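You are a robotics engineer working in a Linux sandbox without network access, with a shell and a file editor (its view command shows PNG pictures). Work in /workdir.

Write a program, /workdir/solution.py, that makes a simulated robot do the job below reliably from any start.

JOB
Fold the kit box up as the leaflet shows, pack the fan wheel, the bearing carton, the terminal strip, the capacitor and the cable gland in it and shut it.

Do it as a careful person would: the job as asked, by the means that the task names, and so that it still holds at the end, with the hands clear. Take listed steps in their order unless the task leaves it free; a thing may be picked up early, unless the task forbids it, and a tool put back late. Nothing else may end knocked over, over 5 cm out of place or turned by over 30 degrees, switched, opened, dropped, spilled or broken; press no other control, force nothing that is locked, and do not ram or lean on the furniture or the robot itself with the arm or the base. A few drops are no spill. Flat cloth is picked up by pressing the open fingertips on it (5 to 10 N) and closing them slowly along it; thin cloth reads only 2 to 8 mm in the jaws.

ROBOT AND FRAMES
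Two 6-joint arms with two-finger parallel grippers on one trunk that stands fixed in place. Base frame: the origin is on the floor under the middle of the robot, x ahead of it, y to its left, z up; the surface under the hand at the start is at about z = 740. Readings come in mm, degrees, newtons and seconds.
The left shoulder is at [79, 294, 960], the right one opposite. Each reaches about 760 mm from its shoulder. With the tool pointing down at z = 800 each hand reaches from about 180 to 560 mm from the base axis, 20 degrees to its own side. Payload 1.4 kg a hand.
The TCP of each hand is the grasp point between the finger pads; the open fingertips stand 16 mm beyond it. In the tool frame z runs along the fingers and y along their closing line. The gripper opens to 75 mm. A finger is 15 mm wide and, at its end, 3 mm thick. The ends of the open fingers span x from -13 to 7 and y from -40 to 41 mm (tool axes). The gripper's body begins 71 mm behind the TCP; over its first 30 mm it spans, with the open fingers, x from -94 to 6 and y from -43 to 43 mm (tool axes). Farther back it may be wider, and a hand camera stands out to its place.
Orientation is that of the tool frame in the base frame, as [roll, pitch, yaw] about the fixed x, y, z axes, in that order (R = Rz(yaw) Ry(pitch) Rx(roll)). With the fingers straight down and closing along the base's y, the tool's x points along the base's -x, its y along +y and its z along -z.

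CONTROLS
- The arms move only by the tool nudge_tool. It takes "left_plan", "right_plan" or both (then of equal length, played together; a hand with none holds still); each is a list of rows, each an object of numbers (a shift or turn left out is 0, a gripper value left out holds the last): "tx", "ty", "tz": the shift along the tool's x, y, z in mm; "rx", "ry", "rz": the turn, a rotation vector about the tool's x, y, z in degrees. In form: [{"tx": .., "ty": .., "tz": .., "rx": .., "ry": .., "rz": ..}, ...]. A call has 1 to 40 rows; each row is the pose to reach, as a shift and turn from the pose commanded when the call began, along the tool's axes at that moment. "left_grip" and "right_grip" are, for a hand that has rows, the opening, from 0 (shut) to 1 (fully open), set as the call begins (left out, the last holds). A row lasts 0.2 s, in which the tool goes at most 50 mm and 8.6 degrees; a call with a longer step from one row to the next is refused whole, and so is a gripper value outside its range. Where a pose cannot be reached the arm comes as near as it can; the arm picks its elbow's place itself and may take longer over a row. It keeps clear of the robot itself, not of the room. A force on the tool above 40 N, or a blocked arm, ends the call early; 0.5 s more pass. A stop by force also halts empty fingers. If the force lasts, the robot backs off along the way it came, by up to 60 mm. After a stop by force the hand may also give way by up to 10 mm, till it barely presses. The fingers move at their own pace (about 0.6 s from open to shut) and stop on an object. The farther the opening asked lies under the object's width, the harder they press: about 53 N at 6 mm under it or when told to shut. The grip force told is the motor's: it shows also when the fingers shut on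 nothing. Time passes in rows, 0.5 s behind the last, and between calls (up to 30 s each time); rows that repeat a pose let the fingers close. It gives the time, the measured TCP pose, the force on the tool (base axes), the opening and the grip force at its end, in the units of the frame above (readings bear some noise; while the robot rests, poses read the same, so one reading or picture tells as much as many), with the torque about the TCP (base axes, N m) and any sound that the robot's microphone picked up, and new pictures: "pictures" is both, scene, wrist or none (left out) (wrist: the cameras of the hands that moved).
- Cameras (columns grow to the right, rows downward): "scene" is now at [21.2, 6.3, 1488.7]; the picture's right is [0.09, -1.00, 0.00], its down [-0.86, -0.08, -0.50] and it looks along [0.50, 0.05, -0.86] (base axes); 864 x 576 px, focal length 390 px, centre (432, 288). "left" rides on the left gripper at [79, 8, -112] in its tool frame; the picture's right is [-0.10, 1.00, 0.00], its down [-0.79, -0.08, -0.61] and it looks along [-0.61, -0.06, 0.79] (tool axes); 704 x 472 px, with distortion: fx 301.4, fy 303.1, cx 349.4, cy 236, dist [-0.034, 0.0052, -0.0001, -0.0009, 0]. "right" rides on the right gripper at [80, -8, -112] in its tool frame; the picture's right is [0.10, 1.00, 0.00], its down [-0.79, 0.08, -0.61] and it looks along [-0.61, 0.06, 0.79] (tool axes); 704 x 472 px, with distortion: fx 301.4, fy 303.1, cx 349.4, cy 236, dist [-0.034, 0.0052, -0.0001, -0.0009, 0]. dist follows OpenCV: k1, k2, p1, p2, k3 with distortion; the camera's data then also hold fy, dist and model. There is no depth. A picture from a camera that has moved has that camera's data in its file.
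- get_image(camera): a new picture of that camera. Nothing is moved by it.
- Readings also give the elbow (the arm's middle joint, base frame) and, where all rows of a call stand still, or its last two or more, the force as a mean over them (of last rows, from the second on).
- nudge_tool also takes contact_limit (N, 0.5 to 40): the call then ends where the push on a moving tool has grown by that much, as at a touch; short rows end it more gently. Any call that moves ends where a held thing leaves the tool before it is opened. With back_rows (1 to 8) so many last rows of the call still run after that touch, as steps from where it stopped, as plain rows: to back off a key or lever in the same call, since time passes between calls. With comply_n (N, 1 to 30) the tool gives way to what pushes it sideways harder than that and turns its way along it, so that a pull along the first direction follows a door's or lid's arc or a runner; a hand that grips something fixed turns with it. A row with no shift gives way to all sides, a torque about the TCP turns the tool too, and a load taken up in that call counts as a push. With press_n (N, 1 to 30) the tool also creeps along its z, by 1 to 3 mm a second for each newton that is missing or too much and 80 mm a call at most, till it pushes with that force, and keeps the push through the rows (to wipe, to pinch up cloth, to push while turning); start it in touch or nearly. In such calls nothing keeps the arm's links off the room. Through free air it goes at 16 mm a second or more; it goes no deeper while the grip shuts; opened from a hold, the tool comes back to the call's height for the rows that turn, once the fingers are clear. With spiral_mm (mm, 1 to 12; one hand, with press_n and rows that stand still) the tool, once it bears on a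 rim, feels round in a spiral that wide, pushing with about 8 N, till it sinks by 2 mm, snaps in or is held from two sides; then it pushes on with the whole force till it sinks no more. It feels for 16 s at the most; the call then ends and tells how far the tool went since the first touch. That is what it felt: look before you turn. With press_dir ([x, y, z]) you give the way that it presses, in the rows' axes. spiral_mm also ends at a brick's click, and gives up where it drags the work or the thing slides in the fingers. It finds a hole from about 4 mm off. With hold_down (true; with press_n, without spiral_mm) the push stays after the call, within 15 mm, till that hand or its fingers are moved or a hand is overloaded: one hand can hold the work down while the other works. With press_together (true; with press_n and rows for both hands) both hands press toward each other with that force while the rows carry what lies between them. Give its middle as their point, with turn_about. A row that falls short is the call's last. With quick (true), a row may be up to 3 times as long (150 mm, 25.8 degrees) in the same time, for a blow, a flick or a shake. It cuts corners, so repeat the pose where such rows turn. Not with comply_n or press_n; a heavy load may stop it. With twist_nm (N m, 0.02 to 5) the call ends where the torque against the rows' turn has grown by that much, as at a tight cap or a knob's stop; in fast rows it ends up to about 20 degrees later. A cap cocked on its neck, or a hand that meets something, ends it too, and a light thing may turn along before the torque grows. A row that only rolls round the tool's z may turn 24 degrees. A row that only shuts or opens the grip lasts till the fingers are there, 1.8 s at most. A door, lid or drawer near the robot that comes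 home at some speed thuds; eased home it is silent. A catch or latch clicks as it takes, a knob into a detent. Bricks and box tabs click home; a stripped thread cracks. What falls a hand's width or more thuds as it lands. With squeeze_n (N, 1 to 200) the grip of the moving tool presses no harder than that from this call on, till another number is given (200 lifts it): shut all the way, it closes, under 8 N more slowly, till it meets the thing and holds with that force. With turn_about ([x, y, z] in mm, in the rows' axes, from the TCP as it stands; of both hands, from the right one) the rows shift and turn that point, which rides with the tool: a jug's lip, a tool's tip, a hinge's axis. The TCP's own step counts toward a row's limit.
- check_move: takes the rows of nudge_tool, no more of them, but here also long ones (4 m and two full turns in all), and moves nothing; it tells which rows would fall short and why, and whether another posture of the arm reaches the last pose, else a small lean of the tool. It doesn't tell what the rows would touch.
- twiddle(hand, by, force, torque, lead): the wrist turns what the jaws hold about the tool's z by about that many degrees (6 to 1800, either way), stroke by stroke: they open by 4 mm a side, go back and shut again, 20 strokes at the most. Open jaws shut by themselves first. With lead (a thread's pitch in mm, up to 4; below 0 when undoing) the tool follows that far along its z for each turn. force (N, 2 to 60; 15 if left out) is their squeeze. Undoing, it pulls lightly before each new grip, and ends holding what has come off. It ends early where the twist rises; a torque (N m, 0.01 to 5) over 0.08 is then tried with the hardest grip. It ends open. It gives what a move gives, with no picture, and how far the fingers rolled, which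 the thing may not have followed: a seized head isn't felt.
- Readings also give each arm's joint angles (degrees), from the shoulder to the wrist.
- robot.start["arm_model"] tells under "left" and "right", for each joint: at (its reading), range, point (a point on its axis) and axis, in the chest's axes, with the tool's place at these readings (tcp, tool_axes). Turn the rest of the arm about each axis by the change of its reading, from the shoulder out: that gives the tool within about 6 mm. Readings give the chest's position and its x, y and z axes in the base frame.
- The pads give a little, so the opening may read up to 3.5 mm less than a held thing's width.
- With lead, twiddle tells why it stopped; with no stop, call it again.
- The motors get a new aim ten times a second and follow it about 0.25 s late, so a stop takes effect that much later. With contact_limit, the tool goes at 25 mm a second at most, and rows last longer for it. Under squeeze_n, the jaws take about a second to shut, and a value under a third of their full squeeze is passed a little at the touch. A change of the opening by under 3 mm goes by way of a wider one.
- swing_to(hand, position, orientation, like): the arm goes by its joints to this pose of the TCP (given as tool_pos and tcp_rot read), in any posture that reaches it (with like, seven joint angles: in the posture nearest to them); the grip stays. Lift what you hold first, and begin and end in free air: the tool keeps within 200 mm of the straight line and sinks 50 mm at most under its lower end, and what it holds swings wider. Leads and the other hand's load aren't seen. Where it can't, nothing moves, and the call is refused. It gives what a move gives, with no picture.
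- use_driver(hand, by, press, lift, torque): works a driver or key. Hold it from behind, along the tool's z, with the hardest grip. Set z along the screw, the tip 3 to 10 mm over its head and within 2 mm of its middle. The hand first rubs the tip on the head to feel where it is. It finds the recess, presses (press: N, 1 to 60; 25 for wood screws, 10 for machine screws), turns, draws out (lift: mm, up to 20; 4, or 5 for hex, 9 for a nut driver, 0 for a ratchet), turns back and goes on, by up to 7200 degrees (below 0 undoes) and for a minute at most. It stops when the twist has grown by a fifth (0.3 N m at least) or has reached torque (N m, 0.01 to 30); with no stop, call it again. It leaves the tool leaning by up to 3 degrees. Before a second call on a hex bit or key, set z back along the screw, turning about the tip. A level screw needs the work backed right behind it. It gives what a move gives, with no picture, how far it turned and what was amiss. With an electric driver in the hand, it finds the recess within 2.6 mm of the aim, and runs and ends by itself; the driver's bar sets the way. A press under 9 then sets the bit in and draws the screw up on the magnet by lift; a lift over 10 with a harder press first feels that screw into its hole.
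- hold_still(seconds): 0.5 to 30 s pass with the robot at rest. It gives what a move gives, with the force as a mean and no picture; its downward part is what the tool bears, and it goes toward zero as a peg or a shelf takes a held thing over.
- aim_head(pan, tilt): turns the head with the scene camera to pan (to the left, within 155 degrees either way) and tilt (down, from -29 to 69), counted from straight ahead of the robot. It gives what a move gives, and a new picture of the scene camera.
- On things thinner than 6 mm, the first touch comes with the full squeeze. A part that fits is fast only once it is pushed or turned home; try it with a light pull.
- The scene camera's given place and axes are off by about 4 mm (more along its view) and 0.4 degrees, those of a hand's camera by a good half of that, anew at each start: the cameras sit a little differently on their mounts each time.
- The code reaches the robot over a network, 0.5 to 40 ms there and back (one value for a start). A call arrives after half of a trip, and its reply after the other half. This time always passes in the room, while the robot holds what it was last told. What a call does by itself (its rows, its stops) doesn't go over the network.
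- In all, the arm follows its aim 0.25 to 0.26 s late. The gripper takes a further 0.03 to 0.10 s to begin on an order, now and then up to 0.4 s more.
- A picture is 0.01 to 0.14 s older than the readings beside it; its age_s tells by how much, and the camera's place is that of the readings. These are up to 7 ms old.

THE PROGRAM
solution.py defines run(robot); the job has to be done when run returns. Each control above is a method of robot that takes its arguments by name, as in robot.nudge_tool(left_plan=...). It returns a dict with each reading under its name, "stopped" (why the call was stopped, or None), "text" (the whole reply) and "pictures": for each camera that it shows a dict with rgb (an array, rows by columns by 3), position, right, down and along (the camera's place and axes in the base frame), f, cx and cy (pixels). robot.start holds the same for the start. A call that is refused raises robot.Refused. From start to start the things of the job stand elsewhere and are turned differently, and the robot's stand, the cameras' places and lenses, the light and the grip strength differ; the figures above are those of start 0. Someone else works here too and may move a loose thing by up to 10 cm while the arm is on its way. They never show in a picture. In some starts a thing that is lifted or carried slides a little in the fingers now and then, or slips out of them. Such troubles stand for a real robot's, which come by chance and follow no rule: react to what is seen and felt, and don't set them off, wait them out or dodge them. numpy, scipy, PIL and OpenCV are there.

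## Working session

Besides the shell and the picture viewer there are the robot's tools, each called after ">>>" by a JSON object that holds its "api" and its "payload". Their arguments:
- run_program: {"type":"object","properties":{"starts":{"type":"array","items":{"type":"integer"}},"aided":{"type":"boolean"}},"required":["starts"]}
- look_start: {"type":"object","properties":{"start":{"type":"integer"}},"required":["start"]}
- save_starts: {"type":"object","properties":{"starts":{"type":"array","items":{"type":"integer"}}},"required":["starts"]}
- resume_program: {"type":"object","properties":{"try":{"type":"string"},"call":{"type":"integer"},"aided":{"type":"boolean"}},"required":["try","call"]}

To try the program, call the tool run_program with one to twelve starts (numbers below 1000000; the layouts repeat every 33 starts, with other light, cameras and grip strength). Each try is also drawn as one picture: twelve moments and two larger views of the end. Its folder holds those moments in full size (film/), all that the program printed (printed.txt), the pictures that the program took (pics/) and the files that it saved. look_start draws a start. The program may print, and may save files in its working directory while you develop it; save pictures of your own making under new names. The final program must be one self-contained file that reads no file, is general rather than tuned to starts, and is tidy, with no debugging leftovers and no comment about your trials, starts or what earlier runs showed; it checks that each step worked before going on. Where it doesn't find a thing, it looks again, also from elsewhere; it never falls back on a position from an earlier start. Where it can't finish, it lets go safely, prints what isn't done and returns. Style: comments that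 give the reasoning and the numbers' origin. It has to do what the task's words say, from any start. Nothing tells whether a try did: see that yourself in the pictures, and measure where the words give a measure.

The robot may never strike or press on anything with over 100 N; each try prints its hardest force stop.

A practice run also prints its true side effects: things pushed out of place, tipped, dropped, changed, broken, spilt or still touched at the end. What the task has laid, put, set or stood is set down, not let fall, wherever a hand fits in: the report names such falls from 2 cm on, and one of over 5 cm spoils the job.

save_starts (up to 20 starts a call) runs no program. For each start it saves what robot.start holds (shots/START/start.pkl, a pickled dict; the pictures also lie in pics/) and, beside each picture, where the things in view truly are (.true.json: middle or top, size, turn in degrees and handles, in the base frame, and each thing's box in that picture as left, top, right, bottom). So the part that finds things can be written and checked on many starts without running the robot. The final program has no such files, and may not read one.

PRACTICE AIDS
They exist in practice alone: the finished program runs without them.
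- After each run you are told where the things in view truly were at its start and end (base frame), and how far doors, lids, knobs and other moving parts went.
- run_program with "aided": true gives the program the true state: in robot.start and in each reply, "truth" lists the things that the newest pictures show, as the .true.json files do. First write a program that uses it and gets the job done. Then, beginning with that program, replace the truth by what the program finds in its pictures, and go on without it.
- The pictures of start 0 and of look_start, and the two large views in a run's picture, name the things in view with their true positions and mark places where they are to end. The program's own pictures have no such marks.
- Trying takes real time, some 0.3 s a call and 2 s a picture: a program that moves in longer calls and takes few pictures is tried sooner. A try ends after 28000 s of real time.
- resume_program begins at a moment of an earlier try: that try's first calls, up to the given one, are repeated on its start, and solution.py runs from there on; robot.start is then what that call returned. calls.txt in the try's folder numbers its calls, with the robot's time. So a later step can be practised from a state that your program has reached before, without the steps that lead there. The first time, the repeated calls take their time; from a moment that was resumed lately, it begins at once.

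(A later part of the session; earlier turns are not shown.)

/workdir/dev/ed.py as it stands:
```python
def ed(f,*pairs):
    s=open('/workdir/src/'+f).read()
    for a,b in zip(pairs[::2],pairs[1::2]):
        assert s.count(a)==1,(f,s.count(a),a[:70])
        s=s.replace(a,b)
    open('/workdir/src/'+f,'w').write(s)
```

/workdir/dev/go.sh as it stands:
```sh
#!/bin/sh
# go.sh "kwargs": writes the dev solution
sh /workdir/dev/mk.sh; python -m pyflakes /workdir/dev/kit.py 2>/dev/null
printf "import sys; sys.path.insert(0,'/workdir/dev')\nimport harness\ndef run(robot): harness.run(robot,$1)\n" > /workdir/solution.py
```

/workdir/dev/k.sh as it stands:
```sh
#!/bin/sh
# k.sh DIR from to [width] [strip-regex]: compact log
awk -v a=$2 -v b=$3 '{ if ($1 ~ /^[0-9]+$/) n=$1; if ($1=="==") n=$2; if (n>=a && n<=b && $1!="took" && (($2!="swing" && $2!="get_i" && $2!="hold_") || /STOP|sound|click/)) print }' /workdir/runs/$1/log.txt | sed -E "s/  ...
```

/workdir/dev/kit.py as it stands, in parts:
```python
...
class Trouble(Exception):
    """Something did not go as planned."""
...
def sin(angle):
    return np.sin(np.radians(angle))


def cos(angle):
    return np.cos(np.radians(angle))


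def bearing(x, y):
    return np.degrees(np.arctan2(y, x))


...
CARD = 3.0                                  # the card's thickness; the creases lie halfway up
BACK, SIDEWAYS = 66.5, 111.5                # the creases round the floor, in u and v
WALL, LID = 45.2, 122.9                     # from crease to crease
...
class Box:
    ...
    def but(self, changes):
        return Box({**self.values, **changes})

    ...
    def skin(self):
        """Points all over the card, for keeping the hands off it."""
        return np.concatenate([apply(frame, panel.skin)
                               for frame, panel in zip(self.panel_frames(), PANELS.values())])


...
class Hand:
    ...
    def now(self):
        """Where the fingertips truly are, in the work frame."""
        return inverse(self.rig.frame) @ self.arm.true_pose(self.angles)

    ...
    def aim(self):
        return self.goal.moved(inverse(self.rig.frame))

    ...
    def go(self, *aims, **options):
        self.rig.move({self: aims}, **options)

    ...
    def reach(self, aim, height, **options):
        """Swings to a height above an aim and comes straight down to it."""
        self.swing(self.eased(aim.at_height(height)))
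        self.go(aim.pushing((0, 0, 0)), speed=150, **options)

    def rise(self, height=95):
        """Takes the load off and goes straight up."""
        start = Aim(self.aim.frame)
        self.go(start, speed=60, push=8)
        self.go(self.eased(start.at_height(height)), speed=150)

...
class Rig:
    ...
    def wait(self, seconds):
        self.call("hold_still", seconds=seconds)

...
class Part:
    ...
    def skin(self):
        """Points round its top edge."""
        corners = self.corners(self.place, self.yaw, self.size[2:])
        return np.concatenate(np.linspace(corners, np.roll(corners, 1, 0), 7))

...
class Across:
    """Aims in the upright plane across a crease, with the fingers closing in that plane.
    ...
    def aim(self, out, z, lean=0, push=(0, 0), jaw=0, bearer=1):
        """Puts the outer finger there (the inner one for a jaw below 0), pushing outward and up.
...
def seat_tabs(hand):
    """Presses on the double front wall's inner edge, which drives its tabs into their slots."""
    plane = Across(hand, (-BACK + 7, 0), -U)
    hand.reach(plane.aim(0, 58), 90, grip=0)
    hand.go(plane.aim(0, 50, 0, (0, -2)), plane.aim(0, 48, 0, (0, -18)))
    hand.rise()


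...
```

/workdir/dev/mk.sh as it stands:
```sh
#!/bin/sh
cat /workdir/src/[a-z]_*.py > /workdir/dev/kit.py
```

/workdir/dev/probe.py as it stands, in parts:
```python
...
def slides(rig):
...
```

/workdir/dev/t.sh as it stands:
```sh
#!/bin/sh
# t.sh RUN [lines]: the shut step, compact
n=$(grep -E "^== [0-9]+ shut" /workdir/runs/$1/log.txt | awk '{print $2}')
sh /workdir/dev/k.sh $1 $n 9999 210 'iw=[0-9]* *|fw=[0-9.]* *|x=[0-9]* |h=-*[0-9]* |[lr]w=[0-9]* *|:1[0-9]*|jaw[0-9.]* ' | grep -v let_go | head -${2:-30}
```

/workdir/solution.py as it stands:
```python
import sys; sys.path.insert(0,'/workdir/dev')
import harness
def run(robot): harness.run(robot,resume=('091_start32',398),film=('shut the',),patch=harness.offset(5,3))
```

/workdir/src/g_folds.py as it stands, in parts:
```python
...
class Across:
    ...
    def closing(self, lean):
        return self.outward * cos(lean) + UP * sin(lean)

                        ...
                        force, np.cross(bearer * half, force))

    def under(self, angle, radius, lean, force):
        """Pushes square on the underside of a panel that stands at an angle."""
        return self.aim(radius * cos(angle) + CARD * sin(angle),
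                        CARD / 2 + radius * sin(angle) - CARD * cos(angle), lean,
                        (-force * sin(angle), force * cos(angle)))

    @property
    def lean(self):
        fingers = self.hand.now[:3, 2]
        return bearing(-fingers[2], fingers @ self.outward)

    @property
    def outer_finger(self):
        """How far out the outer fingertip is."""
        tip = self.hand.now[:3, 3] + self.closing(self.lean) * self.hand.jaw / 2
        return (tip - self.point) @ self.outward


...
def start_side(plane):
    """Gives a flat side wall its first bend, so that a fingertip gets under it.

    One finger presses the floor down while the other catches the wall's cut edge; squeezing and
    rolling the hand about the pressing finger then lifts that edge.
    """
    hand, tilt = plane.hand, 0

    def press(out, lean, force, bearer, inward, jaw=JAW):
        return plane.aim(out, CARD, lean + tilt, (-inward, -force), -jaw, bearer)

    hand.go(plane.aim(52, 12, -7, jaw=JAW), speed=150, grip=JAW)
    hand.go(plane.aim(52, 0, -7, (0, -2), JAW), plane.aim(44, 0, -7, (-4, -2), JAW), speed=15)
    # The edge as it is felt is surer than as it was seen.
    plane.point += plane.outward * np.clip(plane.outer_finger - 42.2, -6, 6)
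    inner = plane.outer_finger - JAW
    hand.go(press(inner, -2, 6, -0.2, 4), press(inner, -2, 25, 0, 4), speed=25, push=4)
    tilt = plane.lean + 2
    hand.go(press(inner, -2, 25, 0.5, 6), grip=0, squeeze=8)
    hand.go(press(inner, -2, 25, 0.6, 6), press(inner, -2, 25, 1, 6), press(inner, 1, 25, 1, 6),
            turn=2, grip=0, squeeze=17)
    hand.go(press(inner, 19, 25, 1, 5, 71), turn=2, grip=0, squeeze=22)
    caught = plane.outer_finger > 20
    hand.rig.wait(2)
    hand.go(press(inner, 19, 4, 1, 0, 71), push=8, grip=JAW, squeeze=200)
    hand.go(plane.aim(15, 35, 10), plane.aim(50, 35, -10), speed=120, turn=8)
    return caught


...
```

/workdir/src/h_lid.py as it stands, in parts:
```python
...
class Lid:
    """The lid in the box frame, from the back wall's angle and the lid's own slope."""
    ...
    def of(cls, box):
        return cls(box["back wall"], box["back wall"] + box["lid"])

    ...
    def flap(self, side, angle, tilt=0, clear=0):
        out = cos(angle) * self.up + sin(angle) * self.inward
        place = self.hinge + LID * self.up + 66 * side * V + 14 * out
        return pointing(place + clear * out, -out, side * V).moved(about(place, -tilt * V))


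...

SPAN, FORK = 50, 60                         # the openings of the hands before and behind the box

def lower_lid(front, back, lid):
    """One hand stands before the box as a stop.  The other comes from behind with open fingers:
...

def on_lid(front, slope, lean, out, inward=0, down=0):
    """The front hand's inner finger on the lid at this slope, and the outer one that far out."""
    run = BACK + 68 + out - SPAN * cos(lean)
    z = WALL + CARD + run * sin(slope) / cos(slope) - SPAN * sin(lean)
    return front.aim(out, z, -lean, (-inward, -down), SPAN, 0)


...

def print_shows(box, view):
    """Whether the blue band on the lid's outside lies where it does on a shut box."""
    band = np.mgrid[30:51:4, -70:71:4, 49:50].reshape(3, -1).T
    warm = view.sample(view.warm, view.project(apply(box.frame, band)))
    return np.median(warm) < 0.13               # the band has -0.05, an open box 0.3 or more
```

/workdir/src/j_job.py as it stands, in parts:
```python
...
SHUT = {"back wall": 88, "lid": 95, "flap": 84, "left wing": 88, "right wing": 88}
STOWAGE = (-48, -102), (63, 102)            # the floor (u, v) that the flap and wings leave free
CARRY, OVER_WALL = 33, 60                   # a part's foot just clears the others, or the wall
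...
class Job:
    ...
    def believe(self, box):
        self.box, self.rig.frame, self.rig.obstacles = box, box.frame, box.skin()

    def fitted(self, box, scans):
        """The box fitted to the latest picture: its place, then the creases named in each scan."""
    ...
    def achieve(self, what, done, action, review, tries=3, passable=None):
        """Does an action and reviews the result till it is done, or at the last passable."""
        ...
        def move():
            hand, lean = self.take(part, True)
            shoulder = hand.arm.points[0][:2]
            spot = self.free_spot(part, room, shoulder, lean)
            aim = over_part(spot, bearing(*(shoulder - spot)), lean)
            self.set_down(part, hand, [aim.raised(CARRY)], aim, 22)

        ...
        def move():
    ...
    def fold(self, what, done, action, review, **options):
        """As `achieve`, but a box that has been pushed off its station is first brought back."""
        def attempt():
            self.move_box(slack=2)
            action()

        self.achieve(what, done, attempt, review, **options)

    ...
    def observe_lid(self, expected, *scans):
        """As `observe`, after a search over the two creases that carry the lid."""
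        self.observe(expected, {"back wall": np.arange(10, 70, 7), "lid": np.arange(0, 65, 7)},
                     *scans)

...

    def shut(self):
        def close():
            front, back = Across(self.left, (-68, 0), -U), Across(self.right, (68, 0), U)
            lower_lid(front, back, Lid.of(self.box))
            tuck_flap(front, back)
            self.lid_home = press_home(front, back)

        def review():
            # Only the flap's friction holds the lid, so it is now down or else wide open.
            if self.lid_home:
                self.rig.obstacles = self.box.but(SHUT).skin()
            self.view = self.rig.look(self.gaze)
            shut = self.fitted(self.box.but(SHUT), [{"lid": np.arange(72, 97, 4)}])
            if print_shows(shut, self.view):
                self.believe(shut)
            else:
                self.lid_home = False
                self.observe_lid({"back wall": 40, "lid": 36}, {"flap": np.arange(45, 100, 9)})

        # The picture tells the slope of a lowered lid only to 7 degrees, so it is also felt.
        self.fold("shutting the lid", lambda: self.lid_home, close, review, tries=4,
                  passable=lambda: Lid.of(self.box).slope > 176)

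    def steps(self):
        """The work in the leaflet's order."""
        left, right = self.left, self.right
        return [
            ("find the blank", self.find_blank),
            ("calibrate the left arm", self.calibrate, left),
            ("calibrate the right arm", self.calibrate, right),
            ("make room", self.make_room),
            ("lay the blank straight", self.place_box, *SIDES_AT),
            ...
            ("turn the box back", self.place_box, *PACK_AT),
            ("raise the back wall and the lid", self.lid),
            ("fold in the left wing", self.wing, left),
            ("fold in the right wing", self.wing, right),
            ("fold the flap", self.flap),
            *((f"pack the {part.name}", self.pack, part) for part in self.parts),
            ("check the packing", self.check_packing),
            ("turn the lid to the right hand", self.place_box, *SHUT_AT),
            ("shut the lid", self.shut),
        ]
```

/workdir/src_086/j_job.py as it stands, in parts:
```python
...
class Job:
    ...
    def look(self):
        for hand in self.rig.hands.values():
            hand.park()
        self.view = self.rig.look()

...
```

```bash
cd /workdir && python - <<'E'
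import sys; sys.path.insert(0,'dev')
from ed import ed
s=open('src/h_lid.py').read()
a=s.index('def on_lid('); b=s.index('def print_shows')
new='''def on_lid(front, slope, lean, out, jaw, inward=0, down=0):
    """The front hand's inner finger on the lid at this slope, and the outer one that far out."""
    run = BACK + 68 + out - jaw * cos(lean)
    z = WALL + CARD + run * sin(slope) / cos(slope) - jaw * sin(lean)
    return front.aim(out, z, -lean, (-inward, -down), jaw, 0)


def tuck_flap(front, back):
    """With one finger on the lid and the other on the flap, the front hand pushes the flap in
    behind the front wall, while the other hand backs the box."""
    def backing(inward, down=0):
        return back.aim(0, 35, -40, (-inward, -down), FORK)

    def both(fronts, backs, **options):
        front.hand.rig.move({front.hand: fronts, back.hand: backs}, **options)

    def steer(*stages):
        """The arm yields 4 mm to a newton, so each stage's miss corrects the next one's force."""
        for stage in stages:
            both([on_lid(front, *stage, *load)], [backing(load[0])], grip=stage[3])
            miss = (on_lid(front, *stage).frame - front.hand.now)[[0, 2], 3]
            load[:] = np.clip(load + miss * [0.2, -0.3], 0, 9)
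        return miss

    # The back wall as it is felt is surer than as it was seen.
    felt = np.clip(back.outer_finger + 1, -15, 15) * U
    front.point, back.point = front.point + felt, back.point + felt
    both([front.aim(30, 35, -40), front.aim(35, 120, -15)], [backing(0, 3)], speed=100)
    both([on_lid(front, 46, 0, 0, 56), on_lid(front, 32, 0, 12, 56, 0, 1),
          on_lid(front, 24, 4, 17, 56, 0, 1.5)], [backing(0, 3), backing(0, 1), backing(0)], grip=56)
    load = np.array([2.5, 1.5])
    steer((25, 9, 0, 50), (25, 18, -12, 44))
    # The flap's edge clears the wall while the lid is steeper than 19 degrees, and the fingertip
    # must be 15 mm in by then.  The lean keeps the rest of the finger off the lid's edge.
    for out in (-20, -24, -28):
        load[1] = 1.5
        if steer((25, 28, out, 40), (25, 28, out, 40), (22, 28, out, 40), (15, 25, out, 40),
                 (12, 17, out + 5, 40), (11, 12, out + 7, 40))[1] > -4.5:
            break
    else:
        raise Trouble("the flap lands on the front wall")
    # The wall now holds the flap.  The finger lets go of it, or its friction would hold the lid up.
    both([on_lid(front, 10, 3, 18, 70, 0, 6)], [backing(0)], grip=70, push=10, turn=8, speed=100)
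    both([on_lid(front, 5, 2, 18, 70, 0, 9), on_lid(front, 0, 0, 18, 70, 0, 13)], [backing(0)])
    both([on_lid(front, 3, 0, 18, 70), on_lid(front, 30, 0, 18, 70)],
         [backing(0), back.aim(25, 60, -40, jaw=FORK)], push=5, speed=80)


def press_lid(hand):
    """Presses on the lid near its edge, and tells whether it was felt to be right down."""
    plane = Across(hand, (-38, 0), -U)
    hand.reach(plane.aim(0, 72), 100, grip=0)
    hand.go(plane.aim(0, 52, 0, (0, -2)), plane.aim(0, 45, 0, (0, -12)))
    hand.rig.wait(5)
    height = hand.now[2, 3]
    hand.rise()
    return height < 47                          # a shut lid is felt at 42, one on the rim at 50


'''
open('src/h_lid.py','w').write(s[:a]+new+s[b:])
ed('h_lid.py','''SPAN, FORK = 50, 60                         # the openings of the hands before and behind the box''','''FORK = 60                                   # the opening of the hand behind the box''')
s=open('src/j_job.py').read()
a=s.index('    def shut(self):'); b=s.index('    def steps(self)')
new='''    def lid_down(self):
        return Lid.of(self.box).slope > 150

    def observe_shut(self):
        """Only the flap's friction holds the lid, so it is either down or wide open."""
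        self.rig.obstacles = np.concatenate([self.box.but(state).skin() for state in (SHUT, AJAR)])
        self.view = self.rig.look(self.gaze)
        shut = self.fitted(self.box.but(SHUT), [{"lid": np.arange(72, 97, 4)}])
        if print_shows(shut, self.view):
            self.believe(shut)
        else:
            self.box = self.box.but(AJAR)
            self.observe_lid({}, {"flap": np.arange(36, 100, 9)})

    def shut(self):
        def close():
            front, back = Across(self.left, (-68, 0), -U), Across(self.right, (68, 0), U)
            lower_lid(front, back, Lid.of(self.box))
            tuck_flap(front, back)

        self.fold("shutting the lid", self.lid_down, close, self.observe_shut, tries=4)

    def press_home(self):
        """The picture tells the slope of a lowered lid only to 7 degrees, so it is also felt."""
        def press():
            self.lid_home = press_lid(self.left)
            seat_tabs(self.left)

        self.achieve("pressing the lid home", lambda: self.lid_home and self.lid_down(), press,
                     self.observe_shut)

'''
open('src/j_job.py','w').write(s[:a]+new+s[b:])
ed('j_job.py','''            ("shut the lid", self.shut),
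''','''            ("shut the lid", self.shut),
            ("press the lid home", self.press_home),
''','''STOWAGE =''','''AJAR = {"back wall": 50, "lid": 40, "flap": 55, "left wing": 86, "right wing": 86}  # sprung open
STOWAGE =''')
E
sh dev/go.sh "resume=('091_start32',398),film=('shut the','press the'),patch=harness.offset(-4,-3)"; sed -i 's/|r aim/|r aim/' dev/t.sh
```

```text
(no output)
```

>>> {"api": "resume_program", "payload": {"try": "091_start32", "call": 398, "aided": true}}

```text
start 32: the program ran to its end; ended at 786 s after 36 calls; force stops 0; side effects: none; picture: runs/098_start32/film.png
truly, at the start (base frame, mm): kit box middle [448.0, -5.0, 741.0], turned -86.0 degrees; fan wheel middle [335.0, -360.0, 749.0], turned 58.0 degrees; kit box inside top [450.0, -4.0, 743.0], turned -86.0 degrees; bearing carton middle [487.0, 252.0, 748.0], turned 120.0 degrees; terminal strip middle [349.0, 205.0, 751.0], turned 168.0 degrees; capacitor middle [563.0, 269.0, 749.0], turned -128.0 degrees; cable gland middle [417.0, -332.0, 751.0], turned 133.0 degrees; kit box right front ear middle [365.0, -144.0, 741.0], turned to -0.0 degrees (shut 90.0, open 0.0); kit box left front ear middle [348.0, 124.0, 741.0], turned to -0.0 degrees (shut 90.0, open 0.0); kit box left side middle [440.0, 129.0, 741.0], turned to 0.0 degrees (shut 90.0, open 0.0); kit box inner wall middle [308.0, -13.0, 741.0], turned to -0.0 degrees (shut 90.0, open 0.0); kit box wall top middle [333.0, -12.0, 741.0], turned to -0.0 degrees (shut 90.0, open 0.0); kit box front wall middle [359.0, -10.0, 741.0], turned to -0.0 degrees (shut 90.0, open 0.0); kit box right side middle [456.0, -138.0, 741.0], turned to 0.0 degrees (shut 90.0, open 0.0); kit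 box left back ear middle [528.0, 135.0, 741.0], turned to 0.0 degrees (shut 90.0, open 0.0); kit box right back ear middle [545.0, -133.0, 741.0], turned to 0.0 degrees (shut 90.0, open 0.0)
truly, at the end (base frame, mm): kit box middle [381.0, -13.0, 741.0], turned -179.0 degrees; kit box inside top [381.0, -15.0, 743.0], turned -179.0 degrees; bearing carton middle [376.0, 0.0, 751.0], turned -88.0 degrees; terminal strip middle [433.0, 6.0, 754.0], turned -1.0 degrees; capacitor middle [432.0, -43.0, 752.0], turned 0.0 degrees
truly, parts that move: kit box right front ear turns from 90 (shut) to 0 (open) degrees: -0 at the start, -0 to -0 on the way, -0 at the end; kit box left front ear turns from 90 (shut) to 0 (open) degrees: -0 at the start, -0 to -0 on the way, -0 at the end; kit box left side turns from 90 (shut) to 0 (open) degrees: 0 at the start, 0 to 89.8 on the way, 89.8 at the end; kit box inner wall turns from 90 (shut) to 0 (open) degrees: -0 at the start, -0 to 101.3 on the way, 97.3 at the end; kit box wall top turns from 90 (shut) to 0 (open) degrees: -0 at the start, -0 to 83.2 on the way, 83.2 at the end; kit box front wall turns from 90 (shut) to 0 (open) degrees: -0 at the start, -0 to 90.6 on the way, 89.5 at the end; kit box right side turns from 90 (shut) to 0 (open) degrees: 0 at the start, 0 to 89.8 on the way, 89.8 at the end; kit box left back ear turns from 90 (shut) to 0 (open) degrees: 0 at the start, 0 to 90.6 on the way, 89.4 at the end
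end (377,-10,-89) fw=90 wt=80 iw=99 bw=84 l=88 f=80 ls=89 lfe=90 lbe=78 lw=89 rs=89 rfe=90 rbe=79 rw=88
```

```bash
cd /workdir && sh dev/t.sh 098_start32 40 | tail -n +6 | sed -E 's/\|r aim\[[^]]*\]//'; sh dev/go.sh "resume=('091_start32',398),film=('shut the','press the'),patch=harness.offset(5,3)"
```

```text
406 both |l aim[-105 0 117] got[-106.6 -1.9 113.8] F[0 1 2]  got[45.9 -0.3 52.2] F[1 1 -2] y=-21 bw=90 l=61 f=57 wt=77.7 
407 both |l aim[-59 0 86] got[-59.4 -1.2 84.2] F[-1 -1 -1]  got[45.8 -0.3 53.7] F[0 1 0] y=-21 f=57 bw=90 l=68 wt=77.7 
408 both |l aim[-46 0 81] got[-40.1 -0.7 81.7] F[0 -1 -1]  got[42.8 -0.6 55.2] F[-1 0 -1] y=-20 f=72 l=65 bw=90 wt=77.7 
409 both |l aim[-37 0 76] got[-41.3 -0.7 71.5] F[1 0 -1]  got[44.1 -0.4 54.6] F[-1 0 0] y=-20 f=78 wt=77.7 bw=90 l=72 
410 both |l aim[-33 0 73] got[-41.5 -0.8 70.9] rot[-1 2 1] F[4 -1 -5]  got[43.5 -0.5 54.5] F[-2 0 -1] y=-20 f=83 wt=77.7 bw=89 l=74 
411 both |l aim[-33 0 73] got[-36.3 -1.3 72.8] F[3 1 -2]  got[43.3 -0.4 54.7] F[-5 0 0] y=-20 f=94 wt=77.8 bw=88 l=73 
412 both |l aim[-33 0 68] got[-33.1 -1.3 70.8] F[4 0 -2]  got[43.1 -0.3 55 ] F[-4 0 1] y=-20 f=103 wt=77.8 bw=88 l=74 
413 both |l aim[-32 0 58] got[-33.1 -1.4 58.4] F[6 0 0]  got[43.3 -0.4 54.7] F[-4 0 0] y=-20 f=103 wt=77.8 bw=88 l=79 
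414 both |l aim[-36 0 57] got[-31.3 -1.3 62.9] rot[0 -2 0] F[5 2 -4]  got[44.7 -0.4 54.6] F[-6 1 1] y=-20 f=101 wt=77.8 bw=86 l=80 
415 both |l aim[-38 0 57] got[-34 -1 57.6] F[3 1 -3]  got[44.8 -0.3 54.6] F[-3 -1 1] y=-20 f=92 wt=77.8 bw=86 l=84 
416 both |l aim[-53 0 58] got[-47.1 2.8 53.6] rot[0 -2 0] F[0 2 0]  got[47 -0.2 54.1] F[0 0 0] y=-13 f=91 wt=77.8 bw=87 l=86 
417 both |l aim[-53 0 45] got[-47.2 2.2 40.9] rot[0 -2 0] F[0 0 -10]  got[47 -0.1 54.2] F[1 0 0] y=-13 wt=77.9 f=85 bw=88 l=95 
418 both |l aim[-53 0 93] got[-52.3 -1.6 89.7] F[0 1 0]  got[71.4 -2.5 77.2] F[0 0 0] y=-13 wt=77.9 bw=88 l=95 f=85 
== 421 press the lid home
423 press_lid |l aim[-38 0 72] got[-37.3 0.6 73 ] F[-1 -1 0] y=-13 wt=77.9 l=95 f=85 bw=88 
424 press_lid |l aim[-38 0 45] got[-40.1 -1.6 40.5] F[-2 -1 -12] y=-13 wt=77.9 f=84 l=95 bw=88 
426 press_lid |l aim[-38 0 45] got[-40.5 -1.4 42.8] F[1 0 0] y=-13 wt=77.9 f=84 l=96 bw=87 
427 press_lid |l aim[-38 0 95] got[-39.6 -1.8 91 ] F[1 1 0] y=-13 wt=77.9 l=96 f=84 bw=87 
429 seat_tabs |l aim[-59 0 58] got[-58.2 -0.4 61.8] F[0 -1 1] y=-13 wt=77.9 f=84 l=96 bw=87
430 seat_tabs |l aim[-59 0 48] got[-60.5 -1.4 46.1] F[1 2 -16] y=-13 wt=83.1 f=82 l=96 bw=87 heard: click, click
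431 seat_tabs |l aim[-59 0 48] got[-59.5 -1.5 48.7] F[0 -2 -1] y=-13 wt=83.2 f=82 l=96 bw=87
432 seat_tabs |l aim[-59 0 95] got[-60 -1.8 90.6] F[0 0 1] y=-13 wt=83.2 f=82 l=96 bw=87
```

>>> {"api": "resume_program", "payload": {"try": "091_start32", "call": 398, "aided": true}}

```text
start 32: the program ran to its end; ended at 905 s after 124 calls; force stops 0; side effects: none; picture: runs/099_start32/film.png
truly, at the start (base frame, mm): kit box middle [448.0, -5.0, 741.0], turned -86.0 degrees; fan wheel middle [335.0, -360.0, 749.0], turned 58.0 degrees; kit box inside top [450.0, -4.0, 743.0], turned -86.0 degrees; bearing carton middle [487.0, 252.0, 748.0], turned 120.0 degrees; terminal strip middle [349.0, 205.0, 751.0], turned 168.0 degrees; capacitor middle [563.0, 269.0, 749.0], turned -128.0 degrees; cable gland middle [417.0, -332.0, 751.0], turned 133.0 degrees; kit box right front ear middle [365.0, -144.0, 741.0], turned to -0.0 degrees (shut 90.0, open 0.0); kit box left front ear middle [348.0, 124.0, 741.0], turned to -0.0 degrees (shut 90.0, open 0.0); kit box left side middle [440.0, 129.0, 741.0], turned to 0.0 degrees (shut 90.0, open 0.0); kit box inner wall middle [308.0, -13.0, 741.0], turned to -0.0 degrees (shut 90.0, open 0.0); kit box wall top middle [333.0, -12.0, 741.0], turned to -0.0 degrees (shut 90.0, open 0.0); kit box front wall middle [359.0, -10.0, 741.0], turned to -0.0 degrees (shut 90.0, open 0.0); kit box right side middle [456.0, -138.0, 741.0], turned to 0.0 degrees (shut 90.0, open 0.0); kit box left back ear middle [528.0, 135.0, 741.0], turned to 0.0 degrees (shut 90.0, open 0.0); kit box right back ear middle [545.0, -133.0, 741.0], turned to 0.0 degrees (shut 90.0, open 0.0)
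truly, at the end (base frame, mm): kit box middle [384.0, 5.0, 741.0], turned 180.0 degrees; kit box inside top [384.0, 3.0, 743.0], turned 180.0 degrees; bearing carton middle [380.0, 17.0, 751.0], turned -89.0 degrees; terminal strip middle [436.0, 22.0, 754.0], turned -3.0 degrees; capacitor middle [435.0, -28.0, 752.0], turned -1.0 degrees
truly, parts that move: kit box right front ear turns from 90 (shut) to 0 (open) degrees: -0 at the start, -0 to -0 on the way, -0 at the end; kit box left front ear turns from 90 (shut) to 0 (open) degrees: -0 at the start, -0 to -0 on the way, -0 at the end; kit box left side turns from 90 (shut) to 0 (open) degrees: 0 at the start, 0 to 89.7 on the way, 89.7 at the end; kit box inner wall turns from 90 (shut) to 0 (open) degrees: -0 at the start, -0 to 101.3 on the way, 95 at the end; kit box wall top turns from 90 (shut) to 0 (open) degrees: -0 at the start, -0 to 84.7 on the way, 84.1 at the end; kit box front wall turns from 90 (shut) to 0 (open) degrees: -0 at the start, -0 to 90.6 on the way, 89.4 at the end; kit box right side turns from 90 (shut) to 0 (open) degrees: 0 at the start, 0 to 89.7 on the way, 89.7 at the end; kit box left back ear turns from 90 (shut) to 0 (open) degrees: 0 at the start, 0 to 91.6 on the way, 89.4 at the end
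shutting the lid: the flap lands on the front wall; looking again
shutting the lid: stopped in row 1 (left hand): the held thing left the tool; the commanded pose is now the measured one; looking again
end (380,8,-90) fw=90 wt=80 iw=99 bw=84 l=89 f=81 ls=89 lfe=90 lbe=91 lw=89 rs=89 rfe=90 rbe=80 rw=88
```

```bash
cd /workdir && sh dev/t.sh 099_start32 40 | tail -n +6 | sed -E 's/\|r aim\[[^]]*\]//'; sh dev/go.sh "resume=('091_start32',398),film=('shut the',),patch=harness.offset(-9,0)"
```

```text
406 both |l aim[-97 0 123] got[-98.6 -3.3 119.1] F[0 -1 0]  got[46.4 -0.4 52.2] F[0 1 -2] y=-22 bw=90 l=61 f=57 wt=77.7 
407 both |l aim[-51 0 92] got[-49.1 -1 90.8] F[-1 -1 -1]  got[46.1 -0.9 53.6] F[-1 0 0] y=-22 f=57 bw=90 l=62 wt=77.7 
408 both |l aim[-37 0 87] got[-33.5 -1.7 85.9] F[0 0 0]  got[43.9 -0.3 54.8] F[-1 -1 -1] y=-21 f=82 l=62 bw=90 wt=77.7 
409 both |l aim[-29 0 82] got[-34 -1.8 79.4] rot[-1 2 0] F[2 0 -2]  got[44.4 -0.8 54.5] F[-2 -1 -1] y=-21 f=88 bw=89 l=67 wt=77.7 
410 both |l aim[-24 0 79] got[-31.2 -2.1 72.9] rot[-1 2 0] F[3 0 -1]  got[45.1 -0.7 53.9] F[-2 1 0] y=-21 f=102 bw=87 wt=77.7 l=73 
411 both |l aim[-24 0 79] got[-26.8 -2.2 78 ] F[4 1 -1]  got[44.9 -0.7 54.1] F[-3 2 -1] y=-21 f=110 bw=87 l=71 wt=77.7 
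412 both |l aim[-24 0 74] got[-23.7 -2.3 78.2] F[5 0 -2]  got[44.6 -0.6 54.2] F[-6 2 0] y=-21 f=116 bw=87 l=71 wt=77.7 
413 both |l aim[-24 0 64] got[-23 -2.5 66.9] F[5 2 -2]  got[45.1 -0.6 54.2] F[-4 0 1] y=-21 f=118 bw=86 l=75 wt=77.7 
414 both |l aim[-28 0 63] got[-20.6 -2.1 71 ] rot[0 -2 0] F[6 2 -4]  got[45.3 -0.5 54.2] F[-5 1 1] y=-21 f=119 bw=85 l=72 wt=77.7 
415 both |l aim[-29 0 63] got[-24.3 -1.5 65.7] rot[0 -2 -1] F[3 1 -4]  got[45.8 -0.4 54.2] F[-2 -1 2] y=-21 f=116 bw=85 l=78 wt=77.7 
416 both |l aim[-45 0 64] got[-32.3 0.8 62.7] rot[0 -3 0] F[-1 3 -3]  got[47.2 -0.4 53.7] F[1 -1 -1] y=-20 f=88 bw=85 l=78 wt=77.7 
417 both |l aim[-45 0 51] got[-30.4 -0.3 61.8] rot[0 -4 0] F[3 3 -14]  got[47.4 0 53.9] F[0 0 0] y=-20 f=88 bw=85 l=78 wt=79.0 
418 both |l aim[-45 0 99] got[-39.9 -0.2 96.5] F[-1 1 1]  got[71.8 -2.5 76.3] F[0 1 1] y=-15 f=67 l=60 bw=84 wt=79.5 
421 observe_shut:2098  got[459.6 -83.3 226.7] F[1 1 0] l=44 f=67 
  OBS (380,1,-91) wt=80 bw=49 l=44 f=63 ag0.93  ERR x-5 y+2 h+0 f-4 rw-4
425 lower_lid |l aim[-69 0 28] got[-69.2 0.1 31.1] F[1 0 0] wt=79.5 bw=50 l=44
427 lower_lid  got[168.9 1 64.3] F[0 0 -1] wt=79.5 l=44 bw=50 f=67
428 lower_lid |l aim[-69 0 28] got[-63.6 0.6 32.8] F[6 1 0]  got[60.1 -1.7 67.1] F[-8 1 -1] y=-4 wt=79.4 bw=91 l=45 f=67 heard: click, click
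429 lower_lid |l aim[-69 0 28] got[-65.7 0.8 32.2] F[3 0 0]  got[44.4 -1.2 49.9] F[-2 1 -3] y=-3 wt=79.4 bw=91 l=66 f=67 
430 both |l aim[-97 0 123] got[-97.4 -3.7 120.8] F[1 1 1]  got[48.5 -0.8 49.8] F[0 0 -3] y=-3 bw=89 l=66 f=67 wt=79.4 
431 both |l aim[-51 0 92] got[-49.5 -2 89.9] F[-2 -1 -1]  got[47.5 -1.5 52 ] F[0 -1 1] y=-3 f=67 bw=88 l=66 wt=79.4 
432 both |l aim[-37 0 87] got[-30.7 -1.1 85.6] F[2 0 -1]  got[45.4 -1.3 53.2] F[-3 0 2] f=83 bw=87 l=65 wt=79.4 
433 both |l aim[-29 0 82] got[-31.2 -1.8 79.1] F[1 0 0]  got[46.8 -1.1 53.1] F[-2 0 0] f=90 bw=86 l=70 wt=79.4 
434 both |l aim[-24 0 79] got[-30.3 -1.5 73.5] rot[-1 2 0] F[3 -2 0]  got[47.2 -0.8 53.5] F[-2 0 1] f=98 bw=85 l=75 wt=79.4 
435 both |l aim[-24 0 79] got[-26.4 -1.4 77.1] F[3 1 0]  got[46.9 -0.8 53.8] F[-3 -1 1] f=106 bw=85 l=74 wt=79.4 
436 both |l aim[-24 0 74] got[-24.3 -2 76.7] F[5 0 -2]  got[46.9 -0.9 53.5] F[-4 1 2] f=110 bw=85 l=74 wt=79.4 
437 both |l aim[-23 0 64] got[-24.6 -2.1 65.6] F[4 0 -1]  got[46.9 -0.9 53.5] F[-3 0 0] f=112 bw=85 wt=79.4 l=78 
438 both |l aim[-27 0 63] got[-22.9 -1.6 68.2] F[4 2 -2]  got[46.8 -0.9 53.6] F[-4 0 1] f=112 bw=85 l=76 wt=79.4 
439 both |l aim[-29 0 63] got[-24.5 -1.4 67.6] rot[0 -2 0] F[4 1 -3]  got[47 -0.8 53.3] F[-3 1 0] f=110 bw=85 l=77 wt=79.4 
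440 both |l aim[-20 0 77] got[-28.6 -1.2 69.4] rot[0 3 1] F[3 -1 -1]  got[47.1 -0.9 52.6] F[-2 1 0] f=104 bw=86 wt=79.4 l=78 
441 both |l aim[-20 0 77] got[-23.4 -1.4 75.2] F[5 -2 -1]  got[46.7 -0.7 53.5] F[-5 0 1] f=113 bw=85 l=76 wt=79.4 
442 both |l aim[-20 0 72] got[-22.5 -1.7 75.1] F[6 1 -2]  got[46.5 -0.6 53.9] F[-5 -1 0] f=116 bw=85 l=76 wt=79.4 
443 both |l aim[-19 0 63] got[-16.7 -1.5 67.2] F[5 0 -1]  got[46.3 -0.6 53.4] F[-4 1 2] f=125 l=75 bw=85 wt=79.4 
444 both |l aim[-23 0 62] got[-13.7 -1.2 71 ] rot[0 -3 -1] F[4 1 -3]  got[46.5 -0.5 53.4] F[-4 2 -1] f=127 l=72 bw=84 wt=79.4 
445 both |l aim[-25 0 62] got[-17.8 -0.7 67.7] rot[0 -3 -1] F[1 0 -6]  got[46.8 -0.5 53.2] F[-3 0 0] f=125 l=74 bw=85 wt=79.4 
```

```bash
cd /workdir && python - <<'E'
import sys; sys.path.insert(0,'dev')
from ed import ed
s=open('src/h_lid.py').read()
a=s.index('    def steer(*stages)'); b=s.index('def press_lid')
new='''    def steer(*stages):
        """The arm yields 4 mm to a newton, so each stage's miss corrects the next one's force."""
        for stage in stages:
            both([on_lid(front, *stage, *load)], [backing(load[0])], grip=stage[3])
            miss = (on_lid(front, *stage).frame - front.hand.now)[[0, 2], 3]
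            load[:] = np.clip(load + miss * [0.22, -0.35], 0, 9)

    # The back wall as it is felt is surer than as it was seen.
    felt = np.clip(back.finger(1)[0] + 1, -15, 15) * U
    front.point, back.point = front.point + felt, back.point + felt
    both([front.aim(30, 35, -40), front.aim(35, 120, -15)], [backing(0, 3)], speed=100)
    both([on_lid(front, 46, 0, 0, 56), on_lid(front, 32, 0, 12, 56, 0, 1),
          on_lid(front, 24, 4, 17, 56, 0, 1.5)], [backing(0, 3), backing(0, 1), backing(0)], grip=56)
    load = np.array([2.5, 1.5])
    steer((25, 9, 0, 50), (25, 14, -12, 44))
    # The flap's edge clears the wall while the lid is steeper than 19 degrees, and the fingertip
    # must be 15 mm in by then.  The hand turns down with the lid, so that neither finger slides.
    for out in (-20, -24, -28):
        load[1] = min(load[1], 2)
        steer((24, 17, out, 40), (24, 17, out, 40), (22, 19, out, 40))
        load[1] += 1
        steer((16, 24, out + 2, 40), (11, 27, out + 3, 40), (11, 27, out + 3, 40))
        run, z = front.finger(-1)
        if bearing(BACK + 68 + run, z - WALL - CARD) < 14.5:     # on the wall's top it is 17
            break
    else:
        raise Trouble("the flap lands on the front wall")
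    # The wall now holds the flap.  The finger lets go of it, or its friction would hold the lid up.
    both([on_lid(front, 10, 10, -13, 40, 2, 6.5)], [backing(2)], turn=8)
    both([on_lid(front, 9, 3, 18, 70, 0, 7)], [backing(0)], grip=70, turn=8, speed=100)
    both([on_lid(front, 0, 0, 18, 70, 0, 13)], [backing(0)])
    both([on_lid(front, 3, 0, 18, 70), on_lid(front, 30, 0, 18, 70)],
         [backing(0), back.aim(25, 60, -40, jaw=FORK)], push=5, speed=80)


'''
open('src/h_lid.py','w').write(s[:a]+new+s[b:])
ed('g_folds.py','''    @property
    def outer_finger(self):
        """How far out the outer fingertip is."""
        tip = self.hand.now[:3, 3] + self.closing(self.lean) * self.hand.jaw / 2
        return (tip - self.point) @ self.outward
''','''    def finger(self, which):
        """How far out and how high the outer (1) or the inner fingertip (-1) is."""
        tip = self.hand.now[:3, 3] + which * self.closing(self.lean) * self.hand.jaw / 2
        return (tip - self.point) @ self.outward, tip[2]
''')
s=open('src/g_folds.py').read().replace('plane.outer_finger','plane.finger(1)[0]'); open('src/g_folds.py','w').write(s)
E
grep -n outer_finger src/*.py; sh dev/go.sh "resume=('091_start32',398),film=('shut the',),patch=harness.offset(5,3)"
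```

```text
(no output)
```

>>> {"api": "resume_program", "payload": {"try": "091_start32", "call": 398, "aided": true}}

```text
start 32: the program ran to its end; ended at 790 s after 38 calls; force stops 0; side effects: none; picture: runs/100_start32/film.png
truly, at the start (base frame, mm): kit box middle [448.0, -5.0, 741.0], turned -86.0 degrees; fan wheel middle [335.0, -360.0, 749.0], turned 58.0 degrees; kit box inside top [450.0, -4.0, 743.0], turned -86.0 degrees; bearing carton middle [487.0, 252.0, 748.0], turned 120.0 degrees; terminal strip middle [349.0, 205.0, 751.0], turned 168.0 degrees; capacitor middle [563.0, 269.0, 749.0], turned -128.0 degrees; cable gland middle [417.0, -332.0, 751.0], turned 133.0 degrees; kit box right front ear middle [365.0, -144.0, 741.0], turned to -0.0 degrees (shut 90.0, open 0.0); kit box left front ear middle [348.0, 124.0, 741.0], turned to -0.0 degrees (shut 90.0, open 0.0); kit box left side middle [440.0, 129.0, 741.0], turned to 0.0 degrees (shut 90.0, open 0.0); kit box inner wall middle [308.0, -13.0, 741.0], turned to -0.0 degrees (shut 90.0, open 0.0); kit box wall top middle [333.0, -12.0, 741.0], turned to -0.0 degrees (shut 90.0, open 0.0); kit box front wall middle [359.0, -10.0, 741.0], turned to -0.0 degrees (shut 90.0, open 0.0); kit box right side middle [456.0, -138.0, 741.0], turned to 0.0 degrees (shut 90.0, open 0.0); kit box left back ear middle [528.0, 135.0, 741.0], turned to 0.0 degrees (shut 90.0, open 0.0); kit box right back ear middle [545.0, -133.0, 741.0], turned to 0.0 degrees (shut 90.0, open 0.0)
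truly, at the end (base frame, mm): kit box middle [381.0, -16.0, 741.0], turned -179.0 degrees; kit box inside top [381.0, -18.0, 743.0], turned -179.0 degrees; bearing carton middle [377.0, -3.0, 751.0], turned -88.0 degrees; terminal strip middle [434.0, 3.0, 754.0], turned -1.0 degrees; capacitor middle [433.0, -45.0, 752.0], turned 0.0 degrees
truly, parts that move: kit box right front ear turns from 90 (shut) to 0 (open) degrees: -0 at the start, -0 to -0 on the way, -0 at the end; kit box left front ear turns from 90 (shut) to 0 (open) degrees: -0 at the start, -0 to -0 on the way, -0 at the end; kit box left side turns from 90 (shut) to 0 (open) degrees: 0 at the start, 0 to 89.8 on the way, 89.8 at the end; kit box inner wall turns from 90 (shut) to 0 (open) degrees: -0 at the start, -0 to 101.3 on the way, 96.4 at the end; kit box wall top turns from 90 (shut) to 0 (open) degrees: -0 at the start, -0 to 82.9 on the way, 82.9 at the end; kit box front wall turns from 90 (shut) to 0 (open) degrees: -0 at the start, -0 to 90.6 on the way, 89.4 at the end; kit box right side turns from 90 (shut) to 0 (open) degrees: 0 at the start, 0 to 89.8 on the way, 89.8 at the end; kit box left back ear turns from 90 (shut) to 0 (open) degrees: 0 at the start, 0 to 90.7 on the way, 89.4 at the end
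end (376,-13,-89) fw=90 wt=80 iw=99 bw=84 l=98 f=80 ls=89 lfe=90 lbe=79 lw=88 rs=89 rfe=90 rbe=77 rw=88
```

```bash
cd /workdir && sh dev/t.sh 100_start32 26 | tail -n +7 | sed -E 's/\|r aim\[[^]]*\]//'; sh dev/go.sh "resume=('091_start32',398),film=('shut the',),patch=harness.offset(-8,-2)"
```

```text
407 both |l aim[-51 0 92] got[-49.9 -0.8 90.8] F[-1 -1 -2]  got[45.6 -0.2 52.9] F[-1 0 0] y=-22 f=57 bw=91 l=63 wt=77.7 
408 both |l aim[-37 0 87] got[-33.9 -1 85.8] F[2 2 -1]  got[43.8 -0.3 54.2] F[-2 0 1] y=-21 f=81 l=62 bw=90 wt=77.7 
409 both |l aim[-29 0 83] got[-33.1 -1.3 82.7] F[1 -2 -2]  got[44.5 -0.6 53.7] F[-2 -2 0] y=-21 f=90 bw=90 l=65 wt=77.7 
410 both |l aim[-23 0 79] got[-28.9 -2.1 78 ] F[4 0 -2]  got[44.7 -0.5 53.5] F[-3 -1 0] y=-21 f=104 bw=88 l=68 wt=77.7 
411 both |l aim[-23 0 79] got[-25.7 -1.8 79.7] F[3 -1 -2]  got[44.6 -0.6 53.3] F[-4 2 0] y=-21 f=106 bw=87 l=68 wt=77.7 
412 both |l aim[-23 0 76] got[-23.2 -1.9 77.7] F[3 1 -1]  got[44.5 -0.4 53.5] F[-5 0 0] y=-21 f=113 bw=87 l=70 wt=77.7 
413 both |l aim[-26 0 66] got[-26.2 -1.6 63.3] F[3 -2 -1]  got[44.5 -0.4 53.7] F[-4 -1 1] y=-21 f=114 wt=77.7 bw=87 l=78 
414 both |l aim[-27 0 58] got[-26.8 -2.1 57.4] F[4 0 -1]  got[44.6 -0.4 53.6] F[-5 0 0] y=-21 f=114 wt=77.7 bw=87 l=81 
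415 both |l aim[-27 0 58] got[-26.8 -2.1 57.6] F[5 0 -1]  got[44.6 -0.4 53.6] F[-5 1 1] y=-21 f=114 wt=77.7 bw=87 l=81 
416 both |l aim[-29 0 62] got[-30.1 -1.5 57.1] F[2 1 -3]  got[46.1 -0.5 52.8] F[-2 -1 0] y=-21 f=104 wt=77.7 bw=86 l=84 
417 both |l aim[-45 0 62] got[-42.2 0.8 53.7] F[-1 1 -2]  got[45.9 0.8 54.5] F[1 -2 0] y=-16 f=91 wt=77.7 bw=87 l=86 
418 both |l aim[-45 0 51] got[-43 0.5 41.7] F[1 0 -8]  got[46.8 0.8 54.1] F[-1 -1 0] y=-16 wt=77.7 f=84 bw=88 l=95 
419 both |l aim[-45 0 99] got[-45 -2.1 95.7] F[0 0 0]  got[70.7 -1 76.9] F[-1 0 0] y=-16 bw=88 wt=77.7 l=95 f=84 
422 observe_shut:2100  got[458.8 -84.6 225.9] F[0 0 -1] y=-16 h=-89
== 423 press the lid home
425 press_lid |l aim[-38 0 72] got[-37 0 72.8] F[0 -1 -1] jaw0.2
426 press_lid |l aim[-38 0 45] got[-40.7 -0.3 40.1] F[0 0 -11] jaw0.2
428 press_lid |l aim[-38 0 45] got[-40.5 -1.2 42.4] F[1 2 1] jaw0.2
429 press_lid |l aim[-38 0 95] got[-39.8 -0.3 90.8] F[-1 1 0] jaw0.2
431 seat_tabs |l aim[-60 0 58] got[-58.2 0.3 60.5] F[0 -1 1] jaw0.2
```

>>> {"api": "resume_program", "payload": {"try": "091_start32", "call": 398, "aided": true}}

```text
start 32: the program ran to its end; ended at 826 s after 65 calls; force stops 0; side effects: none; picture: runs/101_start32/film.png
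truly, at the start (base frame, mm): kit box middle [448.0, -5.0, 741.0], turned -86.0 degrees; fan wheel middle [335.0, -360.0, 749.0], turned 58.0 degrees; kit box inside top [450.0, -4.0, 743.0], turned -86.0 degrees; bearing carton middle [487.0, 252.0, 748.0], turned 120.0 degrees; terminal strip middle [349.0, 205.0, 751.0], turned 168.0 degrees; capacitor middle [563.0, 269.0, 749.0], turned -128.0 degrees; cable gland middle [417.0, -332.0, 751.0], turned 133.0 degrees; kit box right front ear middle [365.0, -144.0, 741.0], turned to -0.0 degrees (shut 90.0, open 0.0); kit box left front ear middle [348.0, 124.0, 741.0], turned to -0.0 degrees (shut 90.0, open 0.0); kit box left side middle [440.0, 129.0, 741.0], turned to 0.0 degrees (shut 90.0, open 0.0); kit box inner wall middle [308.0, -13.0, 741.0], turned to -0.0 degrees (shut 90.0, open 0.0); kit box wall top middle [333.0, -12.0, 741.0], turned to -0.0 degrees (shut 90.0, open 0.0); kit box front wall middle [359.0, -10.0, 741.0], turned to -0.0 degrees (shut 90.0, open 0.0); kit box right side middle [456.0, -138.0, 741.0], turned to 0.0 degrees (shut 90.0, open 0.0); kit box left back ear middle [528.0, 135.0, 741.0], turned to 0.0 degrees (shut 90.0, open 0.0); kit box right back ear middle [545.0, -133.0, 741.0], turned to 0.0 degrees (shut 90.0, open 0.0)
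truly, at the end (base frame, mm): kit box middle [379.0, 14.0, 741.0], turned -180.0 degrees; kit box inside top [379.0, 12.0, 743.0], turned -180.0 degrees; bearing carton middle [375.0, 26.0, 751.0], turned -89.0 degrees; terminal strip middle [431.0, 31.0, 754.0], turned -2.0 degrees; capacitor middle [430.0, -18.0, 752.0], turned -1.0 degrees
truly, parts that move: kit box right front ear turns from 90 (shut) to 0 (open) degrees: -0 at the start, -0 to -0 on the way, -0 at the end; kit box left front ear turns from 90 (shut) to 0 (open) degrees: -0 at the start, -0 to -0 on the way, -0 at the end; kit box left side turns from 90 (shut) to 0 (open) degrees: 0 at the start, 0 to 89.7 on the way, 89.7 at the end; kit box inner wall turns from 90 (shut) to 0 (open) degrees: -0 at the start, -0 to 101.3 on the way, 94.1 at the end; kit box wall top turns from 90 (shut) to 0 (open) degrees: -0 at the start, -0 to 86.4 on the way, 86.4 at the end; kit box front wall turns from 90 (shut) to 0 (open) degrees: -0 at the start, -0 to 90.6 on the way, 89.4 at the end; kit box right side turns from 90 (shut) to 0 (open) degrees: 0 at the start, 0 to 89.7 on the way, 89.7 at the end; kit box left back ear turns from 90 (shut) to 0 (open) degrees: 0 at the start, 0 to 91 on the way, 89.6 at the end
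shutting the lid: stopped in row 3 (left hand): the held thing left the tool; the commanded pose is now the measured one; looking again
end (375,17,-90) fw=90 wt=80 iw=99 bw=84 l=102 f=84 ls=89 lfe=90 lbe=80 lw=88 rs=89 rfe=90 rbe=79 rw=88
```

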